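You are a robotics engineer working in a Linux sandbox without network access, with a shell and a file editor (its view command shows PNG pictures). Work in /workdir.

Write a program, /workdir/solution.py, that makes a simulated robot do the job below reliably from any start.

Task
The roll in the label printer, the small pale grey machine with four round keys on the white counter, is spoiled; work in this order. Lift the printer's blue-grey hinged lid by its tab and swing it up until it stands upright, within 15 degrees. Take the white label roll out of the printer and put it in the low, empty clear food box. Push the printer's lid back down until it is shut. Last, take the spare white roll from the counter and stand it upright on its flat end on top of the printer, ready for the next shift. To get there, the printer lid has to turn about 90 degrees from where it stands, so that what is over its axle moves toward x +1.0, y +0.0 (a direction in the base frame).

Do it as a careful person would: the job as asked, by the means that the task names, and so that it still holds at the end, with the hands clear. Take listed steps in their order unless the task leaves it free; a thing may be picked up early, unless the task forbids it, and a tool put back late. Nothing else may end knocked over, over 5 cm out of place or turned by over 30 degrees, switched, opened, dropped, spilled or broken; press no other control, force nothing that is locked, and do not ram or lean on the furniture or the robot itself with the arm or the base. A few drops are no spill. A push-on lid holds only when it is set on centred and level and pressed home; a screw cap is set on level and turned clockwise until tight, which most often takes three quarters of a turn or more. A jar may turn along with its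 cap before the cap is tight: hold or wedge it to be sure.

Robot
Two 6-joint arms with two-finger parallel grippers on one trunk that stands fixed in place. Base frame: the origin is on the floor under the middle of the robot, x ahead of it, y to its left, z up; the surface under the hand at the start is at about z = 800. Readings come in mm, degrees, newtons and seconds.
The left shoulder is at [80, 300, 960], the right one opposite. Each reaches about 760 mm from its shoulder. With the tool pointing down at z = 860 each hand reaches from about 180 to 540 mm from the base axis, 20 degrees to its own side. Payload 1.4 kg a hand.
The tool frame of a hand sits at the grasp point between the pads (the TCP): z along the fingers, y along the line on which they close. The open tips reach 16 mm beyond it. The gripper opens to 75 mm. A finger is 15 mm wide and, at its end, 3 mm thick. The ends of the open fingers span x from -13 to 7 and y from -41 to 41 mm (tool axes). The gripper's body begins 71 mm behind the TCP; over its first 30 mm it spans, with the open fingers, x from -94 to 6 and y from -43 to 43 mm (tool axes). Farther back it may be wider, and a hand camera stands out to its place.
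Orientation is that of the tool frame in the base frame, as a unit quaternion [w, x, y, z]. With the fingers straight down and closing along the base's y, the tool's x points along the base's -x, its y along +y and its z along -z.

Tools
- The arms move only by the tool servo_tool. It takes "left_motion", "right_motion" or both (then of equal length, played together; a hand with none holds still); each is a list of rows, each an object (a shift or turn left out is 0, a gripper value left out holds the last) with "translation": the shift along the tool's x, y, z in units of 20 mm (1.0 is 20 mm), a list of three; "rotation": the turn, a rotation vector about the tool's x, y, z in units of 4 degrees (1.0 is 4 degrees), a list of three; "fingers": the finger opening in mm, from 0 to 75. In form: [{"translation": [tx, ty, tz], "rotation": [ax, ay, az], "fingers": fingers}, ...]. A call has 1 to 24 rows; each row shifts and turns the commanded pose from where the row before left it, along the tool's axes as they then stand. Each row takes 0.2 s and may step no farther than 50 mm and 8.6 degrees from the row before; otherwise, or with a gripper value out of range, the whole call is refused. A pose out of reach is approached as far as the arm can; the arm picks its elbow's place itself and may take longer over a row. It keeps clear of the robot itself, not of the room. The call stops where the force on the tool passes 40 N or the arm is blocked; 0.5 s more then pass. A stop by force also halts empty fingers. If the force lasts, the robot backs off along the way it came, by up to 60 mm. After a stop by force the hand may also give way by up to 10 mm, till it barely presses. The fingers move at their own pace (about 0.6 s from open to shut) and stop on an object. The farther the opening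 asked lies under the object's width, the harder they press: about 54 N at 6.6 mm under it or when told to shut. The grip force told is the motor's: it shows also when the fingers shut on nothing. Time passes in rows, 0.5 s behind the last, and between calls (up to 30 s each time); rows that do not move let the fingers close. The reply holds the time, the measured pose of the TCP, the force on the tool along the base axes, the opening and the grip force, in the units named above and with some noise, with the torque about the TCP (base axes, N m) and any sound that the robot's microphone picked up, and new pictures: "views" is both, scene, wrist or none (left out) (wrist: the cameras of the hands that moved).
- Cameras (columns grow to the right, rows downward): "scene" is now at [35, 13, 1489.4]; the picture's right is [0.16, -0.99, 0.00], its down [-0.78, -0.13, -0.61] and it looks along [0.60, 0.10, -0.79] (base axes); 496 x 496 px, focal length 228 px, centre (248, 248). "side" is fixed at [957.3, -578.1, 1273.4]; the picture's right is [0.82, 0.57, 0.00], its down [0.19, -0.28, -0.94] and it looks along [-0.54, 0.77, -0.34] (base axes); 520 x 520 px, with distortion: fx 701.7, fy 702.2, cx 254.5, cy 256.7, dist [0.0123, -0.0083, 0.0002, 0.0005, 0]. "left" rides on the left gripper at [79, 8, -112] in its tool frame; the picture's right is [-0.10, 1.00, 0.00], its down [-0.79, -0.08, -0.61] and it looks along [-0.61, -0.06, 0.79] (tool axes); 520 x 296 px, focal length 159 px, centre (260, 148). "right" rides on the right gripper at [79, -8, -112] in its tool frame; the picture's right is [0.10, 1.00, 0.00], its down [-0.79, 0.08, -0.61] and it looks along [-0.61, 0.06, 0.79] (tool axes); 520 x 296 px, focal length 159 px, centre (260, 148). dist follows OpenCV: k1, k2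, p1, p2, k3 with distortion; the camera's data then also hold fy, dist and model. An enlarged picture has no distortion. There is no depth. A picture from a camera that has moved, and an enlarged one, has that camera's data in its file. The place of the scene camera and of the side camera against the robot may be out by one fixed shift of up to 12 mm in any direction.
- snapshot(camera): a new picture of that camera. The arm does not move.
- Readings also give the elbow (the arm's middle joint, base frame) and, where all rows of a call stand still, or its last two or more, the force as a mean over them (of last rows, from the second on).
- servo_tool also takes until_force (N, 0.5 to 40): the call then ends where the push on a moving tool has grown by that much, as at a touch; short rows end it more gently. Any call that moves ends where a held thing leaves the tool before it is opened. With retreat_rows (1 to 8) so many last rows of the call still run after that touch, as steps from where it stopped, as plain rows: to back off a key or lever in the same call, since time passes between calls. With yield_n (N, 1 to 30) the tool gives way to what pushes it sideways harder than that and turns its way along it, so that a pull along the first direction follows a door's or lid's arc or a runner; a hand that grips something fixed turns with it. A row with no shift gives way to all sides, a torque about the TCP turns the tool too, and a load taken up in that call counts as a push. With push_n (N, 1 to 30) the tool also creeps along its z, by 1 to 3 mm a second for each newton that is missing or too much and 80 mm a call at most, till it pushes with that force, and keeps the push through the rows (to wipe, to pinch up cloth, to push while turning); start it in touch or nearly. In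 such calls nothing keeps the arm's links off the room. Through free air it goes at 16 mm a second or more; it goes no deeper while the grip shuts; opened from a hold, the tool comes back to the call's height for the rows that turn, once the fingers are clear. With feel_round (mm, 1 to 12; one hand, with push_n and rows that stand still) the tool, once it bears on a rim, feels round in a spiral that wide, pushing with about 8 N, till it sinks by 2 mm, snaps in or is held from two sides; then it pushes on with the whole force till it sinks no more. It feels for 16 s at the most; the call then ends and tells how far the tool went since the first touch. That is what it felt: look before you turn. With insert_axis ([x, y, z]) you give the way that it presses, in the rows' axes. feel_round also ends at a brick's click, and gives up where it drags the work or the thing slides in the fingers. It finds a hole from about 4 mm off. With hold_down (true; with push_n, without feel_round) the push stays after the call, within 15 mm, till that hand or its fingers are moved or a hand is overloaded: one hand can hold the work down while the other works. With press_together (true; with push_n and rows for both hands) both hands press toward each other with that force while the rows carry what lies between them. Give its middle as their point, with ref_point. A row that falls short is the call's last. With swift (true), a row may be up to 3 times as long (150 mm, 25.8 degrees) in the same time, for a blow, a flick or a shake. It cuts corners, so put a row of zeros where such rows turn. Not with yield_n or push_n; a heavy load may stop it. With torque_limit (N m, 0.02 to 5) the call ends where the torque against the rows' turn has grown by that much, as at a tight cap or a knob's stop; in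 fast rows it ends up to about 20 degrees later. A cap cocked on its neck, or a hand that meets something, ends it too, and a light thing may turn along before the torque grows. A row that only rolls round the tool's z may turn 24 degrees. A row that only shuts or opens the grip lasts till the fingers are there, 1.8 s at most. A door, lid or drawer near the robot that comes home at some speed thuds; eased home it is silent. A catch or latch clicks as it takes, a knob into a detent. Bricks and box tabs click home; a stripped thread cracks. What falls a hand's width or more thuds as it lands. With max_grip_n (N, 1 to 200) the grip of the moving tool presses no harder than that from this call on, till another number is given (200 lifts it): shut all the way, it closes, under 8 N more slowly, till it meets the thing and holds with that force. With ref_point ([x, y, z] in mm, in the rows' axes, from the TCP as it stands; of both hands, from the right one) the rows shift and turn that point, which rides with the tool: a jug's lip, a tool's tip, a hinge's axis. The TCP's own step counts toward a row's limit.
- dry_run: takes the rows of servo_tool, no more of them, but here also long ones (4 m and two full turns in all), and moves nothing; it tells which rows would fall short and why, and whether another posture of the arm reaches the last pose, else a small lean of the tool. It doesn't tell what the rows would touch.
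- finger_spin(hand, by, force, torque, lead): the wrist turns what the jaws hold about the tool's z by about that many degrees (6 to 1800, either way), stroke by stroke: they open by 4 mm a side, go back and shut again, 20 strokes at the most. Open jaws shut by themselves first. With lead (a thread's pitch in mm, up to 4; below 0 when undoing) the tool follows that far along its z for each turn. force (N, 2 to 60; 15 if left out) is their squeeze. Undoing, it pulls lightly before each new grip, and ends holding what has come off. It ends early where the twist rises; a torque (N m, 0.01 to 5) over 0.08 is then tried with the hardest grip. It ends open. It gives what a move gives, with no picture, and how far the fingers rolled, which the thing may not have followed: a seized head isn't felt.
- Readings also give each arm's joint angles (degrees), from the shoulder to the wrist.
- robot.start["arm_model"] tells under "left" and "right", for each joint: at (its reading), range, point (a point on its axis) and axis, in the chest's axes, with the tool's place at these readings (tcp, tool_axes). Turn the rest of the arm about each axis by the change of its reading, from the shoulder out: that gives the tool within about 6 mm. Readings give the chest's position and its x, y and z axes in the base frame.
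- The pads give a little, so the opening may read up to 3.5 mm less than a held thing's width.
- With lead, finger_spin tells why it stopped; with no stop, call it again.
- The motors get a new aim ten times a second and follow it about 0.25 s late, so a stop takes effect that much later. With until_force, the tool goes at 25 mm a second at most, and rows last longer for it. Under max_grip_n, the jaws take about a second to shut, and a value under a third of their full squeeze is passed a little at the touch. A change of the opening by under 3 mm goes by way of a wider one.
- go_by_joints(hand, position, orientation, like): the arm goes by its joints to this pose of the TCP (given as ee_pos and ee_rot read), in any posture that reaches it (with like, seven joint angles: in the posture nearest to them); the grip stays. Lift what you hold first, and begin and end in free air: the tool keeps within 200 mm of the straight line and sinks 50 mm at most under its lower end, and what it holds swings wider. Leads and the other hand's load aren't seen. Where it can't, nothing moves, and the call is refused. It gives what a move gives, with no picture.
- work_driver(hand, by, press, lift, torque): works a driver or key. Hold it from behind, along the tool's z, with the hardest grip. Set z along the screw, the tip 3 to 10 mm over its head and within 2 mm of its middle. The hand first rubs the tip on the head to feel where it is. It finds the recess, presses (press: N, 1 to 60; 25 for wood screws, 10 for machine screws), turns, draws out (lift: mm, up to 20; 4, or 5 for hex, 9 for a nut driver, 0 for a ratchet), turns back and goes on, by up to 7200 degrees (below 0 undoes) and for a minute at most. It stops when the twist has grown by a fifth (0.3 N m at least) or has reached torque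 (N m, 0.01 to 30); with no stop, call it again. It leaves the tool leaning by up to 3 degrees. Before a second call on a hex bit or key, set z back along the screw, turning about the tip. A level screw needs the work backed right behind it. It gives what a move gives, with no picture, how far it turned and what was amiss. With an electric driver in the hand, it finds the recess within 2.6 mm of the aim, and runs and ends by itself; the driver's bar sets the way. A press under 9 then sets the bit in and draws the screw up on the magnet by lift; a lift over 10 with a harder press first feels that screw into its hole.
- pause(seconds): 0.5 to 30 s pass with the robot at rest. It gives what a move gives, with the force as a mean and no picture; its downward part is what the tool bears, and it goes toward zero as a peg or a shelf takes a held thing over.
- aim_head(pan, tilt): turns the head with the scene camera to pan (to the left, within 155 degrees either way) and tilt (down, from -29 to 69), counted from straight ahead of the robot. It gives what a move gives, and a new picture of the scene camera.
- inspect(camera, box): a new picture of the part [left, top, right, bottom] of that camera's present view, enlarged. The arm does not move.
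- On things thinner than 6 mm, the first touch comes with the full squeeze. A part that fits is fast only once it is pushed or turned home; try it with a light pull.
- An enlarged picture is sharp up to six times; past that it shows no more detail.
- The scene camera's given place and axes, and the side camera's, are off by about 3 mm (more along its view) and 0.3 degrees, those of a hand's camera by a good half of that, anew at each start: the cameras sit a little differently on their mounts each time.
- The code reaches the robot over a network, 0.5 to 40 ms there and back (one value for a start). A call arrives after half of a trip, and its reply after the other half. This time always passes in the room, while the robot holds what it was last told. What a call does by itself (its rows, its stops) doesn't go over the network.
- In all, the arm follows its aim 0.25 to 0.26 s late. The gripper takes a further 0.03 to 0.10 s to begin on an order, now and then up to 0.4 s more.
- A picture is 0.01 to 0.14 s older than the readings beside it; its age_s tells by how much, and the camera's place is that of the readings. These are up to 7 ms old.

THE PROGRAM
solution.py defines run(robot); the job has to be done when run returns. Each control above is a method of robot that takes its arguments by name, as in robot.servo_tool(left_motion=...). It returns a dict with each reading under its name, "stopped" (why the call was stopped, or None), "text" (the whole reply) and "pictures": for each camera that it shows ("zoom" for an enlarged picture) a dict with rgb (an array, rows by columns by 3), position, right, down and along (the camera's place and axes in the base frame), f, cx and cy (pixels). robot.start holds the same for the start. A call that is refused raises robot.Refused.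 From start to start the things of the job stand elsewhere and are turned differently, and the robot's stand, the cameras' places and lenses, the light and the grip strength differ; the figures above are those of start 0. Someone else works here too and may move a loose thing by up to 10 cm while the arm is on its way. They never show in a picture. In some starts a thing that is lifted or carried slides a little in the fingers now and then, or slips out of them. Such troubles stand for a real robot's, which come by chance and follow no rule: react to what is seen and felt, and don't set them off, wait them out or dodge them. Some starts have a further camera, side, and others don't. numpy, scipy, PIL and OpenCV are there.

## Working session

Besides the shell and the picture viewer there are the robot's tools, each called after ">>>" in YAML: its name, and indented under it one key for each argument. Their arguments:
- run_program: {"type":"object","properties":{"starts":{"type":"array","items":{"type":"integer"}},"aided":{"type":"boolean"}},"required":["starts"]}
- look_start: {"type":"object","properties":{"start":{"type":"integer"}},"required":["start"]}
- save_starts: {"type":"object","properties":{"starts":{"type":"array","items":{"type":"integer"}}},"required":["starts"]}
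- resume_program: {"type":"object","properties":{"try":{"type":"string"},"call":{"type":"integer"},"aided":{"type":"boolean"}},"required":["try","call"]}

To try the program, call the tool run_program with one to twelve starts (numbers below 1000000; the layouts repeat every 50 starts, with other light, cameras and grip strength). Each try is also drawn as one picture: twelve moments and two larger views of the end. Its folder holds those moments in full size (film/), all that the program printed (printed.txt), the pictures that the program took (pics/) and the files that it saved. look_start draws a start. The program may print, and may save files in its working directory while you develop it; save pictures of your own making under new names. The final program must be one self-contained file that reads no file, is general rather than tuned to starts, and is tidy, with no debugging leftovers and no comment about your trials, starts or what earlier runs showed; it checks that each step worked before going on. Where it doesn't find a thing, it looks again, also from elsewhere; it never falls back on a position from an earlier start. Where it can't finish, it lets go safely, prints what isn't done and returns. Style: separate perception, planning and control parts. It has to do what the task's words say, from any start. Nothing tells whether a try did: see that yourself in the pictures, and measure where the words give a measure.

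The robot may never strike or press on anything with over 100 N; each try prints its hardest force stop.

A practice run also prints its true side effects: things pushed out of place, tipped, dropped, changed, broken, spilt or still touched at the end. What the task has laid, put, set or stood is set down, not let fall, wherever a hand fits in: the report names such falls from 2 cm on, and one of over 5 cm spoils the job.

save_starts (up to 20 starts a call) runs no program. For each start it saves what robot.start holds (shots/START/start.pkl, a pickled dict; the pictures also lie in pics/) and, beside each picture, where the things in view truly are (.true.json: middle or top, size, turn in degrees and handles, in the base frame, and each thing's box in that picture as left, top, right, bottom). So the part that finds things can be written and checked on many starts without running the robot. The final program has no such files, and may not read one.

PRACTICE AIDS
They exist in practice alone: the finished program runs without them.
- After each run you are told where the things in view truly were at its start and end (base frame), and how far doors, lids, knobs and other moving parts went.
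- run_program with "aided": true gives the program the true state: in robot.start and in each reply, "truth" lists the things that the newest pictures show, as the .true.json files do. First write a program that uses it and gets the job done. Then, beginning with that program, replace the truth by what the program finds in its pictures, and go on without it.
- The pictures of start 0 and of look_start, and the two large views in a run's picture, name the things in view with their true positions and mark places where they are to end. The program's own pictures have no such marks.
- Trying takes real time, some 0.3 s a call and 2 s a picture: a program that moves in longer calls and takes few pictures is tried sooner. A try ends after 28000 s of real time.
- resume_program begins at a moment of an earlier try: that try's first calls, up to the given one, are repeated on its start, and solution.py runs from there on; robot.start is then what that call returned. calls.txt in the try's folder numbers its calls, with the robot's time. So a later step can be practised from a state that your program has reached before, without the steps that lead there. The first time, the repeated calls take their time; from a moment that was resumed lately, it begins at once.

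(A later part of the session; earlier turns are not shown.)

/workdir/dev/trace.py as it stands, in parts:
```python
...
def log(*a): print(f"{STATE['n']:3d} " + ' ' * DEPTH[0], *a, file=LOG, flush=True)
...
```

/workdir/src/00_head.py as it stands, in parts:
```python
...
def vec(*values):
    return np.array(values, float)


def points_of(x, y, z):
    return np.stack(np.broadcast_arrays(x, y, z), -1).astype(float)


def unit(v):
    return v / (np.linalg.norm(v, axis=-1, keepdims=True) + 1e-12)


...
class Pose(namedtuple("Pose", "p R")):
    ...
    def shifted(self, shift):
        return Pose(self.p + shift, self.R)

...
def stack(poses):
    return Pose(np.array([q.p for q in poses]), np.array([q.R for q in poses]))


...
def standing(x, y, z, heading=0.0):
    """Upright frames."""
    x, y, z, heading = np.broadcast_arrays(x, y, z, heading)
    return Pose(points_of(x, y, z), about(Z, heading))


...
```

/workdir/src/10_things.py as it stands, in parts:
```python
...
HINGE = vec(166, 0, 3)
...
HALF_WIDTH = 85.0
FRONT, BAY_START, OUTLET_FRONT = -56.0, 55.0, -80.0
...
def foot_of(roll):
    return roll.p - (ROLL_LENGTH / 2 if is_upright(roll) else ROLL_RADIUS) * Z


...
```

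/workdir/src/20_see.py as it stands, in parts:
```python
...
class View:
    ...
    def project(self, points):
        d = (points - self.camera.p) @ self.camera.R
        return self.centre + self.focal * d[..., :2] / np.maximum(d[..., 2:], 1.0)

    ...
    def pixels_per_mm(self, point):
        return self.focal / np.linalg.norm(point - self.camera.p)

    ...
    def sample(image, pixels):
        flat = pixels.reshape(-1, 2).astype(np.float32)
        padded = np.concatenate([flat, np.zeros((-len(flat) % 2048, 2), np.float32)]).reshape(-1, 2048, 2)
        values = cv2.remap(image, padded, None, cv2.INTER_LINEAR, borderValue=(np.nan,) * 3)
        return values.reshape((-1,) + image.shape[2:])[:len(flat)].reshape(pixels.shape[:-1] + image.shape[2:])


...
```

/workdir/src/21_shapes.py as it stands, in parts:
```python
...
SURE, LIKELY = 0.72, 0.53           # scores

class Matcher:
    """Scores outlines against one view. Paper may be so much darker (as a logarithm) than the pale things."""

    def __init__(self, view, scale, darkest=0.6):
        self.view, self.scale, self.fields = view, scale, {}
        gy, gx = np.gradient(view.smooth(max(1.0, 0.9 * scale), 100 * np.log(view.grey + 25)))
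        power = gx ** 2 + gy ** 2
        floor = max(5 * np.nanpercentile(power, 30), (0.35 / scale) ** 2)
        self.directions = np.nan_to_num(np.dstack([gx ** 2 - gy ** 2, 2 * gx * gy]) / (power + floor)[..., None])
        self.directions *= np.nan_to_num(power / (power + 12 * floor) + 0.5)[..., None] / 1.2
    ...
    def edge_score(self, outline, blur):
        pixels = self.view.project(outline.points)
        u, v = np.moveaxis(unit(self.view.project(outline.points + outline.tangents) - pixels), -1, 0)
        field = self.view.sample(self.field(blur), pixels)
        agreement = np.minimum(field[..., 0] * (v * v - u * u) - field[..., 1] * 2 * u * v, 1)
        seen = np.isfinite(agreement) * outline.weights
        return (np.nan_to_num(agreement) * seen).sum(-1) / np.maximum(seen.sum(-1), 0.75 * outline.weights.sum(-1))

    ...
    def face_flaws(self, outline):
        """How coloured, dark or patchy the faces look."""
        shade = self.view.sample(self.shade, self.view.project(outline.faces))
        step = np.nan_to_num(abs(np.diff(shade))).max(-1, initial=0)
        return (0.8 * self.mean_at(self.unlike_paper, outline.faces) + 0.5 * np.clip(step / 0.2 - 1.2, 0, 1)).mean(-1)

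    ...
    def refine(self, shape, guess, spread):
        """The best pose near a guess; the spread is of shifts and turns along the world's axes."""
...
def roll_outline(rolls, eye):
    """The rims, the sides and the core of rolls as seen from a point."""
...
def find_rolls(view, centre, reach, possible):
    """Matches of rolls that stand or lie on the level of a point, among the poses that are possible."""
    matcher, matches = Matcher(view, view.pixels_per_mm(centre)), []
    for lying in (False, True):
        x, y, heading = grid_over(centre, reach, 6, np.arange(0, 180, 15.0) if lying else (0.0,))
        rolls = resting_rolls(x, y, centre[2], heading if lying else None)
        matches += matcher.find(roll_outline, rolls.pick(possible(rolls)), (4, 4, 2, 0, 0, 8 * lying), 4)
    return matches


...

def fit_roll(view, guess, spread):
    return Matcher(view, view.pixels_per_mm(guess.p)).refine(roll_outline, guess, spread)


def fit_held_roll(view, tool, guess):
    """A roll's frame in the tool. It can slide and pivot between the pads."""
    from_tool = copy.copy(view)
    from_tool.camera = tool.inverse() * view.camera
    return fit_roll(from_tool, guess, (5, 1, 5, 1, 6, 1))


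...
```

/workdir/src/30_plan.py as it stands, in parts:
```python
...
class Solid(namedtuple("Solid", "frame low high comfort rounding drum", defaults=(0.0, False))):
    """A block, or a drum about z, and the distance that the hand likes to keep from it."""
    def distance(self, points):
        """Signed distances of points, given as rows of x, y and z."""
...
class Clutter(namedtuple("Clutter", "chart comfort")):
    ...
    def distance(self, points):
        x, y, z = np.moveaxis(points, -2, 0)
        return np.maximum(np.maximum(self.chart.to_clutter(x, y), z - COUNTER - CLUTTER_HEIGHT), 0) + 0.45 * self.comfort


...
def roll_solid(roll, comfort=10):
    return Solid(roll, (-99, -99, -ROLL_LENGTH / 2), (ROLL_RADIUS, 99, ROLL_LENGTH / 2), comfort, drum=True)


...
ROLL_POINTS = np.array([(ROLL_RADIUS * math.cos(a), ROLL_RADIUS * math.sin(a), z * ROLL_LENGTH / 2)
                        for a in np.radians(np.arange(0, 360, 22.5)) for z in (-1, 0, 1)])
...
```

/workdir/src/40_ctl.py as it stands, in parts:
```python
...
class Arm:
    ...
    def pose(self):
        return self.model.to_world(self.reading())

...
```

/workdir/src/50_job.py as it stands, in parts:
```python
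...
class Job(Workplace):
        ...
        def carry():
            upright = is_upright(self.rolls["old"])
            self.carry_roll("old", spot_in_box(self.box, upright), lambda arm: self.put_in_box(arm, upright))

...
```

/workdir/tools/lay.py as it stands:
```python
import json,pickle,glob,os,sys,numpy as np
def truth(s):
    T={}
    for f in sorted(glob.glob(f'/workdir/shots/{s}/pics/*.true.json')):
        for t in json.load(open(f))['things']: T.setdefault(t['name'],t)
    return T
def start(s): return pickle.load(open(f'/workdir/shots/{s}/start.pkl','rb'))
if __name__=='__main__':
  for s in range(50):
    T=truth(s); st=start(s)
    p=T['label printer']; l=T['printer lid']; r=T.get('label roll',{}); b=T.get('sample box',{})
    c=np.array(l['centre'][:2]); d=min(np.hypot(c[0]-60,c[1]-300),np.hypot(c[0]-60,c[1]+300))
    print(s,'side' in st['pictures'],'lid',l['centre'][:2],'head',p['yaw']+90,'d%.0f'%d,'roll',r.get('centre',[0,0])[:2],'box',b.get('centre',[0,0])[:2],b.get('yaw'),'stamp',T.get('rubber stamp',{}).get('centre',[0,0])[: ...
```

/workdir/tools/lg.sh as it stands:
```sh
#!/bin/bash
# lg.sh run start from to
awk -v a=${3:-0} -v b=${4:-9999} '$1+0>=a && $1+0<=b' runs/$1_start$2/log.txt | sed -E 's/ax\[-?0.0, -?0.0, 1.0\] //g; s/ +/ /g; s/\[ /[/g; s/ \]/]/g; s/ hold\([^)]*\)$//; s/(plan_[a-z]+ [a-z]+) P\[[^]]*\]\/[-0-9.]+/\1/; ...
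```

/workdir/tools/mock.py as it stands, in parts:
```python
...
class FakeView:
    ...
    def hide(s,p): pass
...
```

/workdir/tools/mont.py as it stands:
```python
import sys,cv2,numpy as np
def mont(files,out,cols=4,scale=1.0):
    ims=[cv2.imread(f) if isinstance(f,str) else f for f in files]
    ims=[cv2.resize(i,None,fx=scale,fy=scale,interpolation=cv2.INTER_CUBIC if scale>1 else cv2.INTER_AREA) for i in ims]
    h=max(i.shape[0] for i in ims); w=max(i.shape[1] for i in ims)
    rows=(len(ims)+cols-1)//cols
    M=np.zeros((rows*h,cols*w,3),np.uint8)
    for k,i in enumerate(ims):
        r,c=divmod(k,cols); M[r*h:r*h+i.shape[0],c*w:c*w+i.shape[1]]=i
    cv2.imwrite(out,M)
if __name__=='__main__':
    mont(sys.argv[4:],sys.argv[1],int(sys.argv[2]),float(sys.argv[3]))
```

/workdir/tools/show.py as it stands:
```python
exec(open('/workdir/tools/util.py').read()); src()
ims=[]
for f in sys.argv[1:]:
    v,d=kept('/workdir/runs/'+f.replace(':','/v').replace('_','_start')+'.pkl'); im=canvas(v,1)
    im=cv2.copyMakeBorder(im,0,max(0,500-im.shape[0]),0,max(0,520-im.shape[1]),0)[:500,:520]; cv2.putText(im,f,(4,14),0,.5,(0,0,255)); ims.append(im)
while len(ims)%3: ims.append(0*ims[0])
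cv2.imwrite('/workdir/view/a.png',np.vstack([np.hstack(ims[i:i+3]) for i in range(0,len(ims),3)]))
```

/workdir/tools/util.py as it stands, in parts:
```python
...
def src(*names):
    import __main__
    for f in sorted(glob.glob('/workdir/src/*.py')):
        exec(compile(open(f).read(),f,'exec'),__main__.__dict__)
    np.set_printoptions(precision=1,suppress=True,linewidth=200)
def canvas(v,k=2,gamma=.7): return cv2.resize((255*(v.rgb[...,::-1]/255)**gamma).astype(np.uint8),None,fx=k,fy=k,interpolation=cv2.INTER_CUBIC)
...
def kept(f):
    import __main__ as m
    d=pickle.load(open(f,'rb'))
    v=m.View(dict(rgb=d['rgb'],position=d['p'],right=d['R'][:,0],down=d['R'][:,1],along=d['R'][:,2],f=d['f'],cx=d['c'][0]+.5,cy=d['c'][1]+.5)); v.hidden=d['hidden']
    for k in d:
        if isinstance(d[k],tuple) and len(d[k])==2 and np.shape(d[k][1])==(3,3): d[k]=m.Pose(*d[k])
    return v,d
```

>>> run_program:
  starts: [49,44,16]
  aided: true

```text
start 49: the program ran to its end; ended at 100 s after 55 calls; force stops 0; side effects: none; picture: runs/017_start49/film.png
truly, at the start (base frame, mm): printer lid middle [492.0, -6.0, 889.0], turned to -0.0 degrees (shut 0.0, open 105.0); sample box middle [578.0, 365.0, 830.0], turned 105.0 degrees; label roll middle [423.0, -134.0, 829.0], turned 23.0 degrees; label printer middle [475.0, 56.0, 842.0], turned -165.0 degrees; label printer cord middle [423.0, -126.0, 842.0]; sweets price key middle [441.0, 109.0, 887.0], slid to -0.0 (shut 0.0, open 2.0); rusk price key middle [477.0, 118.0, 887.0], slid to -0.0 (shut 0.0, open 2.0); print key middle [405.0, 99.0, 887.0], slid to -0.0 (shut 0.0, open 2.0); ink pad middle [600.0, -280.0, 808.0], turned -90.0 degrees; biscuit price key middle [514.0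, 128.0, 887.0], slid to -0.0 (shut 0.0, open 2.0); label printer plug middle [475.0, -94.0, 821.0], turned -91.0 degrees; rubber stamp middle [600.0, -140.0, 839.0], turned -90.0 degrees; left counter drawer middle [520.0, 210.0, 645.0], slid to 0.0 (shut 0.0, open 380.0); shop scale tare button middle [696.0, 310.0, 864.0], slid to -0.0 (shut 0.0, open 2.0); old price card middle [697.0, -290.0, 800.0], turned -90.0 degrees; right counter drawer middle [520.0, -470.0, 645.0], slid to 0.0 (shut 0.0, open 380.0)
truly, at the end (base frame, mm): printer lid middle [492.0, -6.0, 889.0], turned to -0.0 degrees (shut 0.0, open 105.0); sample box middle [578.0, 365.0, 830.0], turned 105.0 degrees; label roll middle [423.0, -134.0, 829.0], turned 23.0 degrees; label printer middle [475.0, 56.0, 842.0], turned -165.0 degrees; microfibre cloth middle [521.0, -631.0, 803.0], its own corners [[355.0, -461.0, 803.0], [353.0, -785.0, 804.0], [676.0, -793.0, 803.0], [678.0, -470.0, 805.0]], 100% lying open; label printer cord middle [423.0, -126.0, 842.0]; print key middle [405.0, 99.0, 887.0], slid to -0.0 (shut 0.0, open 2.0); sweets price key middle [441.0, 109.0, 887.0], slid to -0.0 (shut 0.0, open 2.0); ink pad middle [600.0, -280.0, 808.0], turned -90.0 degrees; scan key middle [515.0, 710.0, 829.0], slid to -0.0 (shut 0.0, open 2.0); rusk price key middle [477.0, 118.0, 887.0], slid to -0.0 (shut 0.0, open 2.0); price checker middle [530.0, 710.0, 814.0], turned -90.0 degrees; biscuit price key middle [514.0, 128.0, 887.0], slid to -0.0 (shut 0.0, open 2.0)
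truly, parts that move: printer lid turns from 0 (shut) to 105 (open) degrees: -0 at the start, -0 to -0 on the way, -0 at the end; sweets price key slides from 0 (shut) to 2 (open) mm: -0 at the start, -0 to -0 on the way, -0 at the end; rusk price key slides from 0 (shut) to 2 (open) mm: -0 at the start, -0 to -0 on the way, -0 at the end; print key slides from 0 (shut) to 2 (open) mm: -0 at the start, -0 to -0 on the way, -0 at the end; biscuit price key slides from 0 (shut) to 2 (open) mm: -0 at the start, -0 to -0 on the way, -0 at the end; left counter drawer slides from 0 (shut) to 380 (open) mm: 0 at the start, 0 to 0 on the way, 0 at the end; shop scale tare button slides from 0 (shut) to 2 (open) mm: -0 at the start, -0 to -0 on the way, -0 at the end; right counter drawer slides from 0 (shut) to 380 (open) mm: 0 at the start, 0 to 0 on the way, 0 at the end

start 44: the program ran to its end; ended at 78 s after 42 calls; force stops 0; side effects: none; picture: runs/017_start44/film.png
truly, at the start (base frame, mm): printer lid middle [514.0, -103.0, 889.0], turned to -0.0 degrees (shut 0.0, open 105.0); sample box middle [586.0, 236.0, 830.0], turned 11.0 degrees; label roll middle [440.0, -323.0, 829.0], turned 33.0 degrees; label printer middle [476.0, -51.0, 842.0], turned -143.0 degrees; label printer cord middle [469.0, -244.0, 844.0]; label printer plug middle [472.0, -244.0, 821.0], turned -90.0 degrees; print key middle [395.0, -37.0, 887.0], slid to -0.0 (shut 0.0, open 2.0); ink pad middle [650.0, -380.0, 808.0], turned -90.0 degrees; rubber stamp middle [650.0, -240.0, 839.0], turned -90.0 degrees; biscuit price key middle [485.0, 30.0, 887.0], slid to -0.0 (shut 0.0, open 2.0); sweets price key middle [425.0, -15.0, 887.0], slid to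 -0.0 (shut 0.0, open 2.0); rusk price key middle [455.0, 8.0, 887.0], slid to -0.0 (shut 0.0, open 2.0); left counter drawer middle [570.0, 110.0, 645.0], slid to 0.0 (shut 0.0, open 380.0); empty roll core middle [725.0, -195.0, 808.0], turned -150.0 degrees; scan key middle [565.0, 610.0, 829.0], slid to -0.0 (shut 0.0, open 2.0); shop scale tare button middle [746.0, 210.0, 864.0], slid to -0.0 (shut 0.0, open 2.0)
truly, at the end (base frame, mm): printer lid middle [514.0, -103.0, 889.0], turned to -0.0 degrees (shut 0.0, open 105.0); sample box middle [586.0, 236.0, 830.0], turned 11.0 degrees; label roll middle [440.0, -323.0, 829.0], turned 33.0 degrees; label printer middle [476.0, -51.0, 842.0], turned -143.0 degrees; label printer cord middle [469.0, -244.0, 844.0]; label printer plug middle [472.0, -244.0, 821.0], turned -90.0 degrees; scan key middle [565.0, 610.0, 829.0], slid to -0.0 (shut 0.0, open 2.0); price checker middle [580.0, 610.0, 814.0], turned -90.0 degrees
truly, parts that move: printer lid turns from 0 (shut) to 105 (open) degrees: -0 at the start, -0 to -0 on the way, -0 at the end; print key slides from 0 (shut) to 2 (open) mm: -0 at the start, -0 to -0 on the way, -0 at the end; biscuit price key slides from 0 (shut) to 2 (open) mm: -0 at the start, -0 to -0 on the way, -0 at the end; sweets price key slides from 0 (shut) to 2 (open) mm: -0 at the start, -0 to -0 on the way, -0 at the end; rusk price key slides from 0 (shut) to 2 (open) mm: -0 at the start, -0 to -0 on the way, -0 at the end; left counter drawer slides from 0 (shut) to 380 (open) mm: 0 at the start, 0 to 0 on the way, 0 at the end; scan key slides from 0 (shut) to 2 (open) mm: -0 at the start, -0 to -0 on the way, -0 at the end; shop scale tare button slides from 0 (shut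) to 2 (open) mm: -0 at the start, -0 to -0 on the way, -0 at the end

start 16: the program ran to its end; ended at 76 s after 41 calls; force stops 0; side effects: none; picture: runs/017_start16/film.png
truly, at the start (base frame, mm): printer lid middle [488.0, -49.0, 889.0], turned to -0.0 degrees (shut 0.0, open 105.0); sample box middle [501.0, 275.0, 830.0], turned 141.0 degrees; label roll middle [440.0, -270.0, 829.0], turned 18.0 degrees; label printer middle [425.0, -33.0, 842.0], turned -104.0 degrees; label printer plug middle [506.0, -207.0, 821.0], turned -90.0 degrees; label printer cord middle [492.0, -157.0, 837.0]; ink pad middle [600.0, -280.0, 808.0], turned -90.0 degrees; print key middle [353.0, -73.0, 887.0], slid to -0.0 (shut 0.0, open 2.0); biscuit price key middle [381.0, 36.0, 887.0], slid to -0.0 (shut 0.0, open 2.0); rubber stamp middle [600.0, -140.0, 839.0], turned -90.0 degrees; sweets price key middle [363.0, -36.0, 887.0], slid to -0.0 (shut 0.0, open 2.0); left counter drawer middle [520.0, 210.0, 645.0], slid to 0.0 (shut 0.0, open 380.0); rusk price key middle [372.0, 0.0, 887.0], slid to -0.0 (shut 0.0, open 2.0); old price card middle [697.0, -290.0, 800.0], turned -90.0 degrees; right counter drawer middle [520.0, -470.0, 645.0], slid to 0.0 (shut 0.0, open 380.0); empty roll core middle [675.0, -95.0, 808.0], turned -150.0 degrees
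truly, at the end (base frame, mm): printer lid middle [488.0, -49.0, 889.0], turned to -0.0 degrees (shut 0.0, open 105.0); sample box middle [501.0, 275.0, 830.0], turned 141.0 degrees; label roll middle [440.0, -270.0, 829.0], turned 18.0 degrees; label printer middle [425.0, -33.0, 842.0], turned -104.0 degrees; microfibre cloth middle [521.0, -631.0, 803.0], its own corners [[355.0, -461.0, 803.0], [353.0, -785.0, 804.0], [676.0, -793.0, 803.0], [678.0, -470.0, 805.0]], 100% lying open; label printer plug middle [506.0, -207.0, 821.0], turned -90.0 degrees; print key middle [353.0, -73.0, 887.0], slid to -0.0 (shut 0.0, open 2.0); scan key middle [515.0, 710.0, 829.0], slid to -0.0 (shut 0.0, open 2.0); label printer cord middle [492.0, -157.0, 837.0]; ink pad middle [600.0, -280.0, 808.0], turned -90.0 degrees; price checker middle [530.0, 710.0, 814.0], turned -90.0 degrees; sweets price key middle [363.0, -36.0, 887.0], slid to -0.0 (shut 0.0, open 2.0)
truly, parts that move: printer lid turns from 0 (shut) to 105 (open) degrees: -0 at the start, -0 to -0 on the way, -0 at the end; print key slides from 0 (shut) to 2 (open) mm: -0 at the start, -0 to -0 on the way, -0 at the end; biscuit price key slides from 0 (shut) to 2 (open) mm: -0 at the start, -0 to -0 on the way, -0 at the end; sweets price key slides from 0 (shut) to 2 (open) mm: -0 at the start, -0 to -0 on the way, -0 at the end; left counter drawer slides from 0 (shut) to 380 (open) mm: 0 at the start, 0 to 0 on the way, 0 at the end; rusk price key slides from 0 (shut) to 2 (open) mm: -0 at the start, -0 to -0 on the way, -0 at the end; right counter drawer slides from 0 (shut) to 380 (open) mm: 0 at the start, 0 to 0 on the way, 0 at the end; scan key slides from 0 (shut) to 2 (open) mm: -0 at the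 start, -0 to -0 on the way, -0 at the end
```

```bash
cd /workdir && tools/lg.sh 017 49 | cut -c1-200; ls runs/017_start49/*.pkl | tr '\n' ' '
```

```text
 0 TRUE printer lid [([492, -6, 889], -0, '')]
 0 TRUE label printer [([475, 56, 842], -165, 0)]
 0 TRUE sample box [([578, 365, 830], 105, 0)]
 0 TRUE label roll [([423, -134, 829], 23, 0)]
 0 TRUE rubber stamp [([600, -140, 839], -90, 0)]
 2 stand_back 
 4 find_printer 
 5 search_printer 
 7 fit_panel -> fit(P[455. 92.5 890.5]/-74.7 0.89) 
 7 lid_angle P[455. 92.5 890.5]/-74.7 -> 0.00 1.82 
 7 find_box 
 8 find_box 180 -> m([565.4 358.5 802.7] h108 0.61) m([687.3 246.5 801.] h-0 0.48) m([331.8 143.7 799.5] h90 0.46) 
 9 find_box 180 -> m([332.4 -30.3 800.3] h90 0.40) m([332.6 4.1 799.7] h90 0.39) m([367.6 180.4 799.8] h1 0.37) 
 10 find_box 180 -> m([333. -141.2 800.5] h90 0.47) m([370. -388.6 799.5] h-1 0.37) m([368.7 -153. 802.3] h-0 0.32) 
 10 find_roll spare
 11 find_rolls 180 -> m([415.2 -138.2 830.2] h0 0.41) m([472.5 -144.7 826.2] ax[1.0, -0.05, -0.0] h-134 0.32) m([393.7 -146.2 826.1] ax[-0.26, 0.97, -0.0] h-100 0.28) 
 12 find_rolls 180 -> m([418.7 -139.6 827.4] h0 0.34) m([472.6 -145.1 826.3] ax[1.0, -0.08, 0.0] h-28 0.31) m([329.3 48.5 826.9] ax[-0.06, 1.0, 0.0] h137 0.30) 
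 13 find_rolls 180 -> m([517.9 193.7 827.5] ax[-0.24, 0.97, 0.0] h113 0.37) m([672.3 249.7 827.4] ax[-0.09, 1.0, 0.0] h80 0.34) m([671. 480.9 827.] ax[0.03, 1.0, 0.0] h15
 14 find_rolls 180 -> m([415.3 -138.1 830.2] h0 0.40) m([471.6 -145.4 826.5] ax[1.0, -0.08, -0.0] h-114 0.31) m([394.1 -146.6 825.9] ax[-0.29, 0.96, -0.0] h-108 0.29) 
 15 find_rolls 130 -> m([543.3 95.9 915.8] ax[-0.17, 0.98, 0.0] h103 0.26) m([538.3 122.2 916.] ax[-0.27, 0.96, 0.0] h174 0.22) m([509.6 126. 915.5] ax[0.96, 0.27, -0.0] 
 17 find_rolls 180 -> m([416.9 -140. 829.7] h-0 0.57) m([473.8 -148.1 827.1] ax[1.0, -0.02, 0.0] h40 0.32) m([692.9 -324.9 827.7] ax[0.41, 0.91, -0.0] h-130 0.26) 
 18 find_rolls 180 -> m([475.7 -148.9 827.4] ax[1.0, 0.02, 0.0] h54 0.30) m([331.4 41.4 826.5] ax[-0.02, 1.0, -0.0] h-107 0.30) m([331.3 62.1 827.] ax[0.0, 1.0, 0.0] h68 
 19 find_rolls 180 -> m([673.2 247.6 827.3] ax[-0.08, 1.0, -0.0] h-51 0.36) m([519.6 191.3 827.1] ax[-0.13, 0.99, 0.0] h155 0.33) m([672.9 480.5 826.9] ax[0.0, 1.0, -0.0]
 20 find_rolls 180 -> m([417. -140.1 829.4] h0 0.56) m([474.2 -148.1 826.1] ax[1.0, -0.03, -0.0] h126 0.31) m([690.8 -488.5 827.6] ax[-0.0, 1.0, 0.0] h108 0.25) 
 21 find_rolls 130 -> m([543.8 101.6 915.7] ax[-0.18, 0.98, 0.0] h151 0.23) m([539.5 121.2 916.2] ax[-0.25, 0.97, 0.0] h108 0.22) m([523.4 164.9 914.7] ax[-0.45, 0.89, 0.
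 21 draw_chart 
 27 fit_panel -> fit(P[459. 92.5 880.]/-76.0 0.72) 
 30 fit_panel -> fit(P[457.1 91.5 883.3]/-74.9 0.80) 
 33 fit_panel -> fit(P[454.3 93.7 886.1]/-74.7 0.89) 
 35 ROLL [416.9 -140. 829.7]
 39 view 0 -5 [-33.9 -15.5 92.8]
 42 view 60 30 [-6.6 -70. 71.1]
 45 view -60 30 [-59.5 37.6 71.1]
 48 view 0 35 [-65.4 -30.1 69.4]
 51 view 90 35 [-2.6 -70.6 70.8]
 54 view -90 35 [-53.5 39.4 74.7]
 55 END robot time 100.5 real 242 cpu 30
runs/017_start49/friction.pkl runs/017_start49/v006.pkl runs/017_start49/v007.pkl runs/017_start49/v008.pkl runs/017_start49/v009.pkl runs/017_start49/v010.pkl runs/017_start49/v011.pkl runs/017_start49/v012.pkl runs/017_start49/v013.pkl runs/017_start49/v014.pkl runs/017_start49/v015.pkl runs/017_start49/v017.pkl runs/017_start49/v018.pkl runs/017_start49/v019.pkl runs/017_start49/v020.pkl runs/017_start49/v021.pkl runs/017_start49/v023.pkl runs/017_start49/v027.pkl runs/017_start49/v030.pkl runs/017_start49/v033.pkl runs/017_start49/v036.pkl runs/017_start49/v039.pkl runs/017_start49/v042.pkl runs/017_start49/v045.pkl runs/017_start49/v048.pkl runs/017_start49/v051.pkl runs/017_start49/v054.pkl 
```

```bash
cd /workdir && cat > tools/show2.py <<'E'
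exec(open('/workdir/tools/util.py').read()); src()
ims=[]
for f in sys.argv[1:]:
    v,d=kept('/workdir/runs/'+f.replace(':','/v').replace('_','_start')+'.pkl'); im=canvas(v,1)
    im=cv2.copyMakeBorder(im,0,max(0,300-im.shape[0]),0,max(0,520-im.shape[1]),0); o=(im.shape[0]-300)//2; im=im[o:o+300,:520].copy(); cv2.putText(im,f,(4,14),0,.5,(0,0,255)); ims.append(im)
while len(ims)%3: ims.append(0*ims[0])
cv2.imwrite('/workdir/view/a.png',np.vstack([np.hstack(ims[i:i+3]) for i in range(0,len(ims),3)]))
E
ls runs/017_start44/*.pkl | xargs -n1 basename | tr '\n' ' '; python3 tools/show2.py 017_49:036 017_49:039 017_49:042 017_49:045 017_49:048 017_49:051 017_44:023 017_44:026 017_44:029 017_44:032 017_44:035 017_44:041
```

```text
friction.pkl v006.pkl v007.pkl v008.pkl v009.pkl v010.pkl v011.pkl v012.pkl v015.pkl v018.pkl v021.pkl v023.pkl v026.pkl v029.pkl v032.pkl v035.pkl v038.pkl v041.pkl 
```

View /workdir/view/a.png

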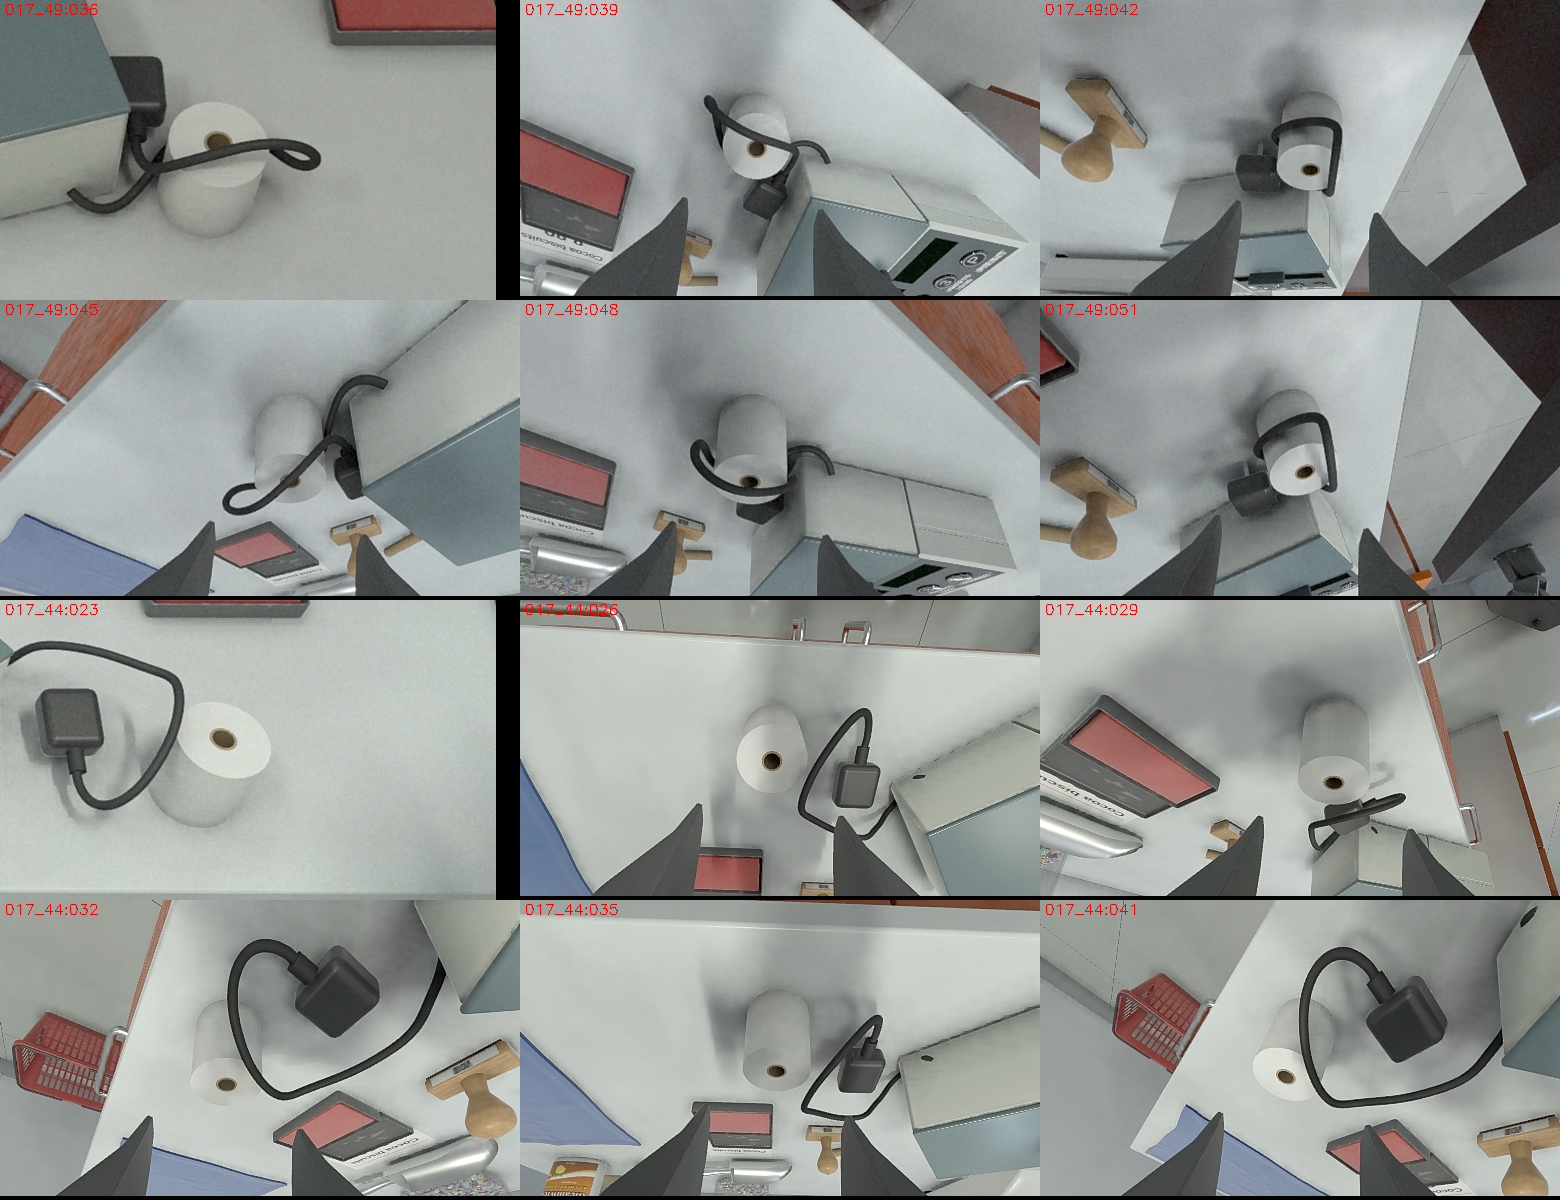

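```bash
cd /workdir && cp -r src /tmp/src_v15 && python3 - <<'E'
import re
p='src/21_shapes.py'; s=open(p).read()
s=s.replace('''class Matcher:
    """Scores outlines''','''def disc(radius):
    return cv2.getStructuringElement(cv2.MORPH_ELLIPSE, (2 * round(radius) + 1,) * 2)


def without_cords(view, scale):
    """The view with long, thin, dark things masked."""
    tone = cv2.GaussianBlur(np.log(view.grey + 8), (0, 0), 0.7)
    grooves = (cv2.morphologyEx(tone, cv2.MORPH_BLACKHAT, disc(6 * scale)) > 0.5) & (view.hidden == 0)
    _, labels, boxes, _ = cv2.connectedComponentsWithStats(np.uint8(grooves))
    long = np.hypot(boxes[:, 2], boxes[:, 3]) > 45 * scale
    masked = copy.copy(view)
    masked.hidden = view.hidden | cv2.dilate(np.uint8(grooves & long[labels]), disc(scale + 1))
    return masked


class Matcher:
    """Scores outlines''')
s=s.replace('''    matcher, matches = Matcher(view, view.pixels_per_mm(centre)), []
''','''    scale = view.pixels_per_mm(centre)
    matcher, matches = Matcher(without_cords(view, scale), scale), []
''')
s=s.replace('''def fit_roll(view, guess, spread):
    return Matcher(view, view.pixels_per_mm(guess.p)).refine(roll_outline, guess, spread)
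''','''def fit_roll(view, guess, spread):
    scale = view.pixels_per_mm(guess.p)
    return Matcher(without_cords(view, scale), scale).refine(roll_outline, guess, spread)
''')
s=s.replace('''    return fit_roll(from_tool, guess, (5, 1, 5, 1, 6, 1))
''','''    return Matcher(from_tool, from_tool.pixels_per_mm(guess.p)).refine(roll_outline, guess, (5, 1, 5, 1, 6, 1))
''')
s=s.rstrip('\n')+'''


class Tangle:
    """Dark things, such as a cord, next to a roll: the space that no view has shown to be free of them."""

    REACH = 55.0

    def __init__(self, roll, blinds):
        """Blinds are solids that nothing can be in or be seen through; the first is the roll."""
        steps = np.arange(-90, 91, 2.5)
        points = foot_of(roll) + points_of(*np.meshgrid(steps, steps, steps[steps > 6])).reshape(-1, 3)
        distances = np.array([blind.distance(points.T) for blind in blinds])
        self.roll, self.blinds = roll, blinds
        self.points = points[(distances[0] < self.REACH) & (distances.min(0) > 1.5)]
        self.votes = np.zeros(len(self.points), int)

    def carve(self, view):
        """Take in one more view, lined up with the others on the roll itself."""
        match, scale = fit_roll(view, self.roll, (6, 6, 3, 0, 0, 0)), view.pixels_per_mm(self.roll.p)
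        if match.score < 0.75 * LIKELY:
            return
        view.camera = view.camera.shifted(self.roll.p - match.pose.p)
        dark = cv2.dilate(np.float32(Matcher(view, 0.6 * scale).shade > 0.72), disc(1.2 * scale))
        view.hide(self.roll.carry(ROLL_POINTS * vec(0.4, 0.4, 1))[2::3])
        seen = view.sample(np.where(view.hidden, np.float32(np.nan), dark), view.project(self.points))
        rays = self.points[:, :, None] + np.arange(0, 120, 6) * unit(view.camera.p - self.points)[:, :, None]
        in_sight = np.min([blind.distance(rays).min(-1) for blind in self.blinds], 0) > 0
        left = ~(in_sight & (seen < 0.5))
        self.points, self.votes = self.points[left], (self.votes + (in_sight & (seen >= 0.5)))[left]

    def spots(self, votes, within=REACH):
        """Points, about 6 mm apart, that looked dark in so many views and lie so near the roll."""
        points = self.points[(self.votes >= votes) & (self.blinds[0].distance(self.points.T) < within)]
        cell = np.unique(points // 7, axis=0, return_inverse=True)[1].ravel()
        counts = np.bincount(cell)
        return np.stack([np.bincount(cell, column) / counts for column in points.T], -1)[counts > 2]


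'''
open(p,'w').write(s)
E
cat > tools/t_cord.py <<'E'
exec(open('/workdir/tools/util.py').read()); src()
import time
def get(run,ns):
    vs=[kept(f'/workdir/runs/{run}/v{n:03d}.pkl') for n in ns]; P=vs[0][1]['P']
    r=[t for t in truth(int(run.split('start')[1])).values() if t['name']=='label roll'][0]['centre']
    roll=fit_roll(vs[0][0],standing(*r),(6,6,.5,0,0,0)).pose
    body=Solid(P,(FRONT,-HALF_WIDTH,-100),(HINGE[0],HALF_WIDTH,6),0,3)
    T=Tangle(roll,[roll_solid(roll),body])
    for v,d in vs:
        t=time.time(); m=fit_roll(v,roll,(6,6,3,0,0,0)); T.carve(v); print(run,round(m.score,2),m.pose.p-roll.p,len(T.points),len(T.spots(1,25)),len(T.spots(2)),round(time.time()-t,1))
    return T,vs,roll,P
if __name__=='__main__':
    rows=[]
    for run,ns in (('017_start49',(36,39,42,45)),('017_start44',(23,26,29,32)),('017_start16',(22,25,28,31))):
        T,vs,roll,P=get(run,ns); S=T.spots(2); pickle.dump((S,tuple(roll),tuple(P)),open(f'/tmp/cloud{run[-2:]}.pkl','wb'))
        ims=[]
        for a,b in ((1,0),(0,2),(1,2)):
            im=np.full((400,400,3),255,np.uint8)
            px=lambda p:(int(200+2.2*(p[a]-roll.p[a])*(-1 if a==1 else 1)),int(200-2.2*(p[b]-roll.p[b])))
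            for p in roll.carry(ROLL_POINTS): cv2.circle(im,px(p),2,(0,160,0),-1)
            for p in S: cv2.circle(im,px(p),4,(int(255-(p[2]-800)*2.8),0,int((p[2]-800)*2.8)),-1)
            ims.append(im)
        rows.append(np.hstack(ims))
    cv2.imwrite('/workdir/view/a.png',np.vstack(rows))
E
ls runs/017_start16/*.pkl | xargs -n1 basename | tr '\n' ' '; python3 tools/t_cord.py
```

```text
friction.pkl v006.pkl v007.pkl v008.pkl v009.pkl v010.pkl v013.pkl v016.pkl v019.pkl v021.pkl v024.pkl v027.pkl v031.pkl v034.pkl v037.pkl v040.pkl 017_start49 0.81 [-0.4  0.2  0.7] 20637 480 0 0.8
017_start49 0.39 [-2.9  0.4 -0.6] 20637 480 0 0.2
017_start49 0.81 [-2.  -0.4 -1.2] 12091 504 362 0.3
017_start49 0.51 [-1.5  0.3 -3. ] 11028 454 463 0.3
017_start44 0.84 [-0.1  0.   0.2] 13785 201 0 0.6
017_start44 0.7 [-2.1  0.5 -0.8] 6980 111 392 0.3
017_start44 0.74 [-3.2 -2.6 -2.7] 4392 118 305 0.3
017_start44 0.69 [-0.7 -0.3 -1.6] 3216 52 255 0.3Traceback (most recent call last):
  File "/workdir/tools/t_cord.py", line 15, in <module>
    T,vs,roll,P=get(run,ns); S=T.spots(2); pickle.dump((S,tuple(roll),tuple(P)),open(f'/tmp/cloud{run[-2:]}.pkl','wb'))
                ~~~^^^^^^^^
  File "/workdir/tools/t_cord.py", line 4, in get
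    vs=[kept(f'/workdir/runs/{run}/v{n:03d}.pkl') for n in ns]; P=vs[0][1]['P']
        ~~~~^^^^^^^^^^^^^^^^^^^^^^^^^^^^^^^^^^^^^
  File "<string>", line 39, in kept
FileNotFoundError: [Errno 2] No such file or directory: '/workdir/runs/017_start16/v022.pkl'
```

View /workdir/view/a.png

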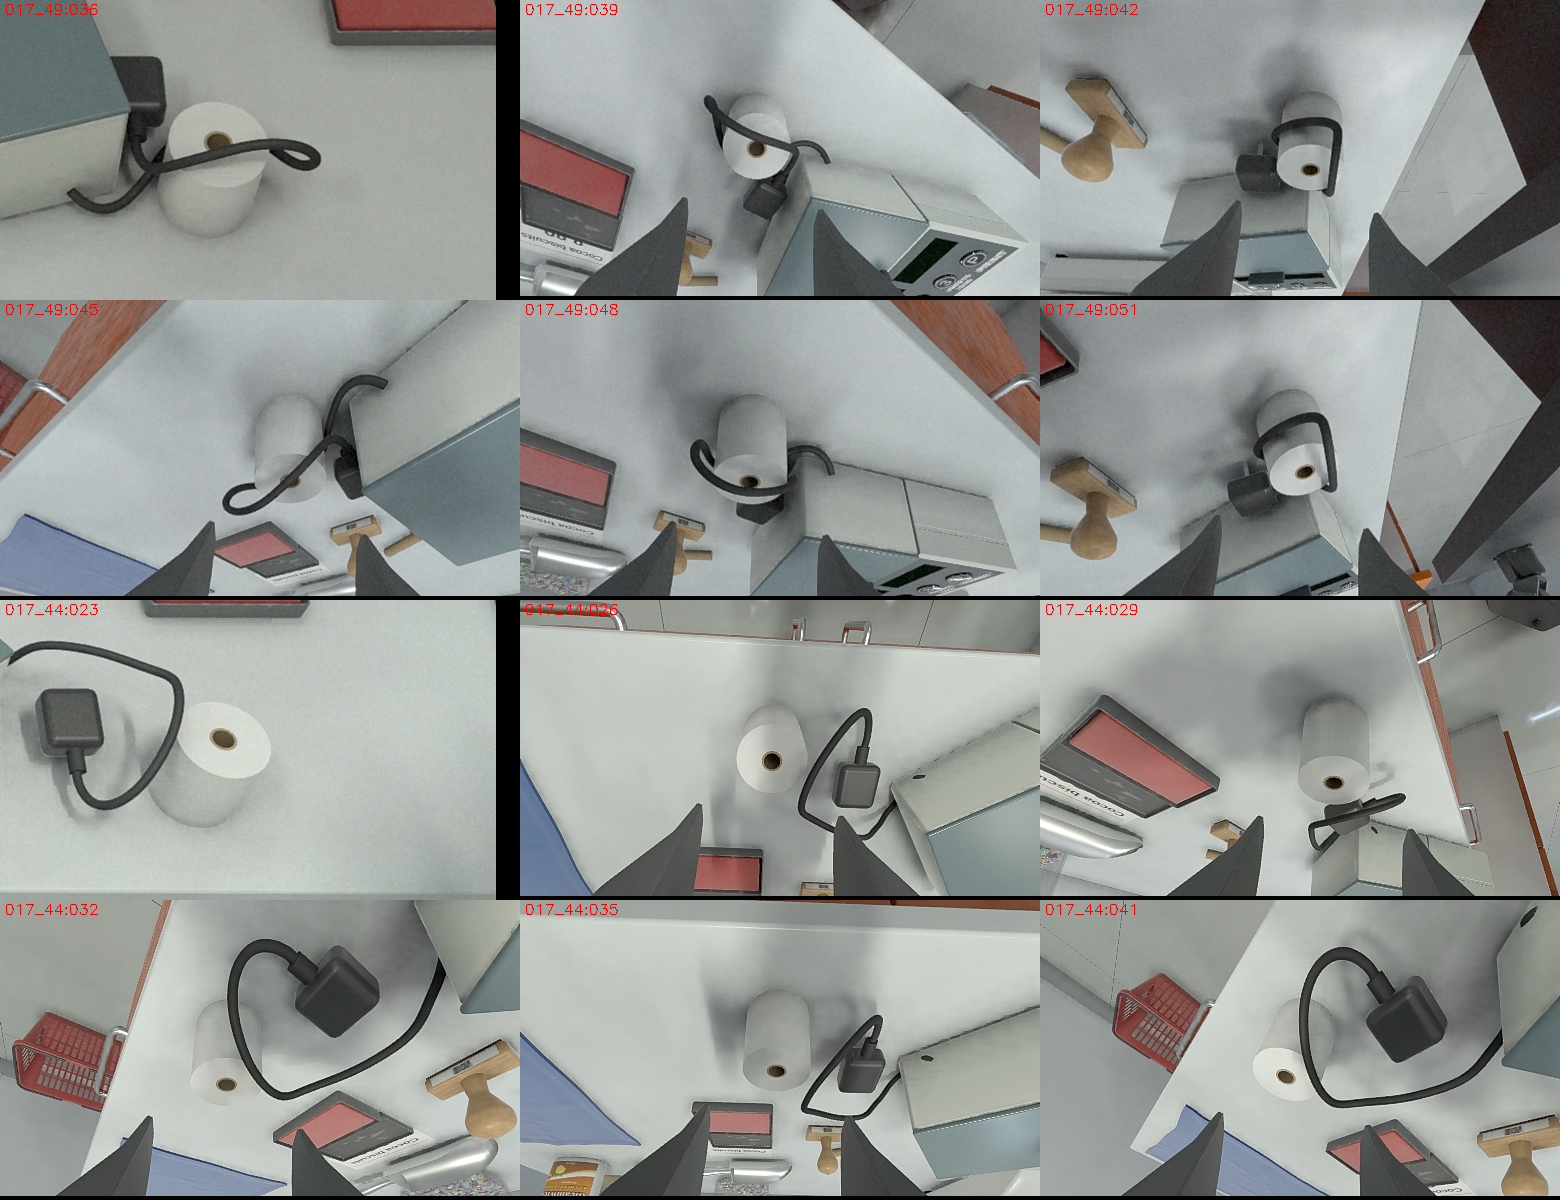

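```bash
cd /workdir && sed -i 's/(22,25,28,31)/(21,24,27,31)/' tools/t_cord.py && python3 tools/t_cord.py | tail -4 && python3 - <<'E'
exec(open('/workdir/tools/util.py').read()); src()
ims=[]
for f in '017_49:039 017_49:045 017_49:011 017_49:048 017_44:026 017_44:032'.split():
    v,d=kept('/workdir/runs/'+f.replace(':','/v').replace('_','_start')+'.pkl'); r=vec(*truth(int(f[4:6]))['label roll']['centre'])
    m=fit_roll(v,standing(*r),(6,6,3,0,0,0)); w=without_cords(v,v.pixels_per_mm(r)); im=canvas(v,3)
    M=Matcher(w,v.pixels_per_mm(r)); o=roll_outline(stack([m.pose]),v.camera.p); print(f,round(m.score,2),np.round(M.edge_score(o,.7)*100),np.round(M.face_flaws(o)*100))
    H=cv2.resize(w.hidden,None,fx=3,fy=3,interpolation=0)>0; im[H,2]=200
    for p in v.project(o.points[0]): cv2.circle(im,tuple(((p+.5)*3).astype(int)),2,(0,255,0),-1)
    u=(v.project(m.pose.p)*3).astype(int); im=cv2.copyMakeBorder(im,200,200,200,200,0); ims.append(im[u[1]:u[1]+400,u[0]:u[0]+400])
cv2.imwrite('view/b.png',np.vstack([np.hstack(ims[:3]),np.hstack(ims[3:])]))
E
```

```text
017_start16 0.95 [ 1.3 -0.9 -2.5] 20719 62 0 0.7
017_start16 0.82 [-2.7 -1.7 -2.5] 13698 10 795 0.3
017_start16 0.74 [-2.  -1.5 -0.9] 7860 17 648 0.3
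017_start16 0.53 [-2.3 -3.6 -1.9] 3660 5 327 0.3
017_49:039 0.39 [70.] [31.]
017_49:045 0.48 [48.] [0.]
017_49:011 0.7 [70.] [0.]
017_49:048 0.48 [53.] [5.]
017_44:026 0.7 [78.] [8.]
017_44:032 0.68 [68.] [0.]
```

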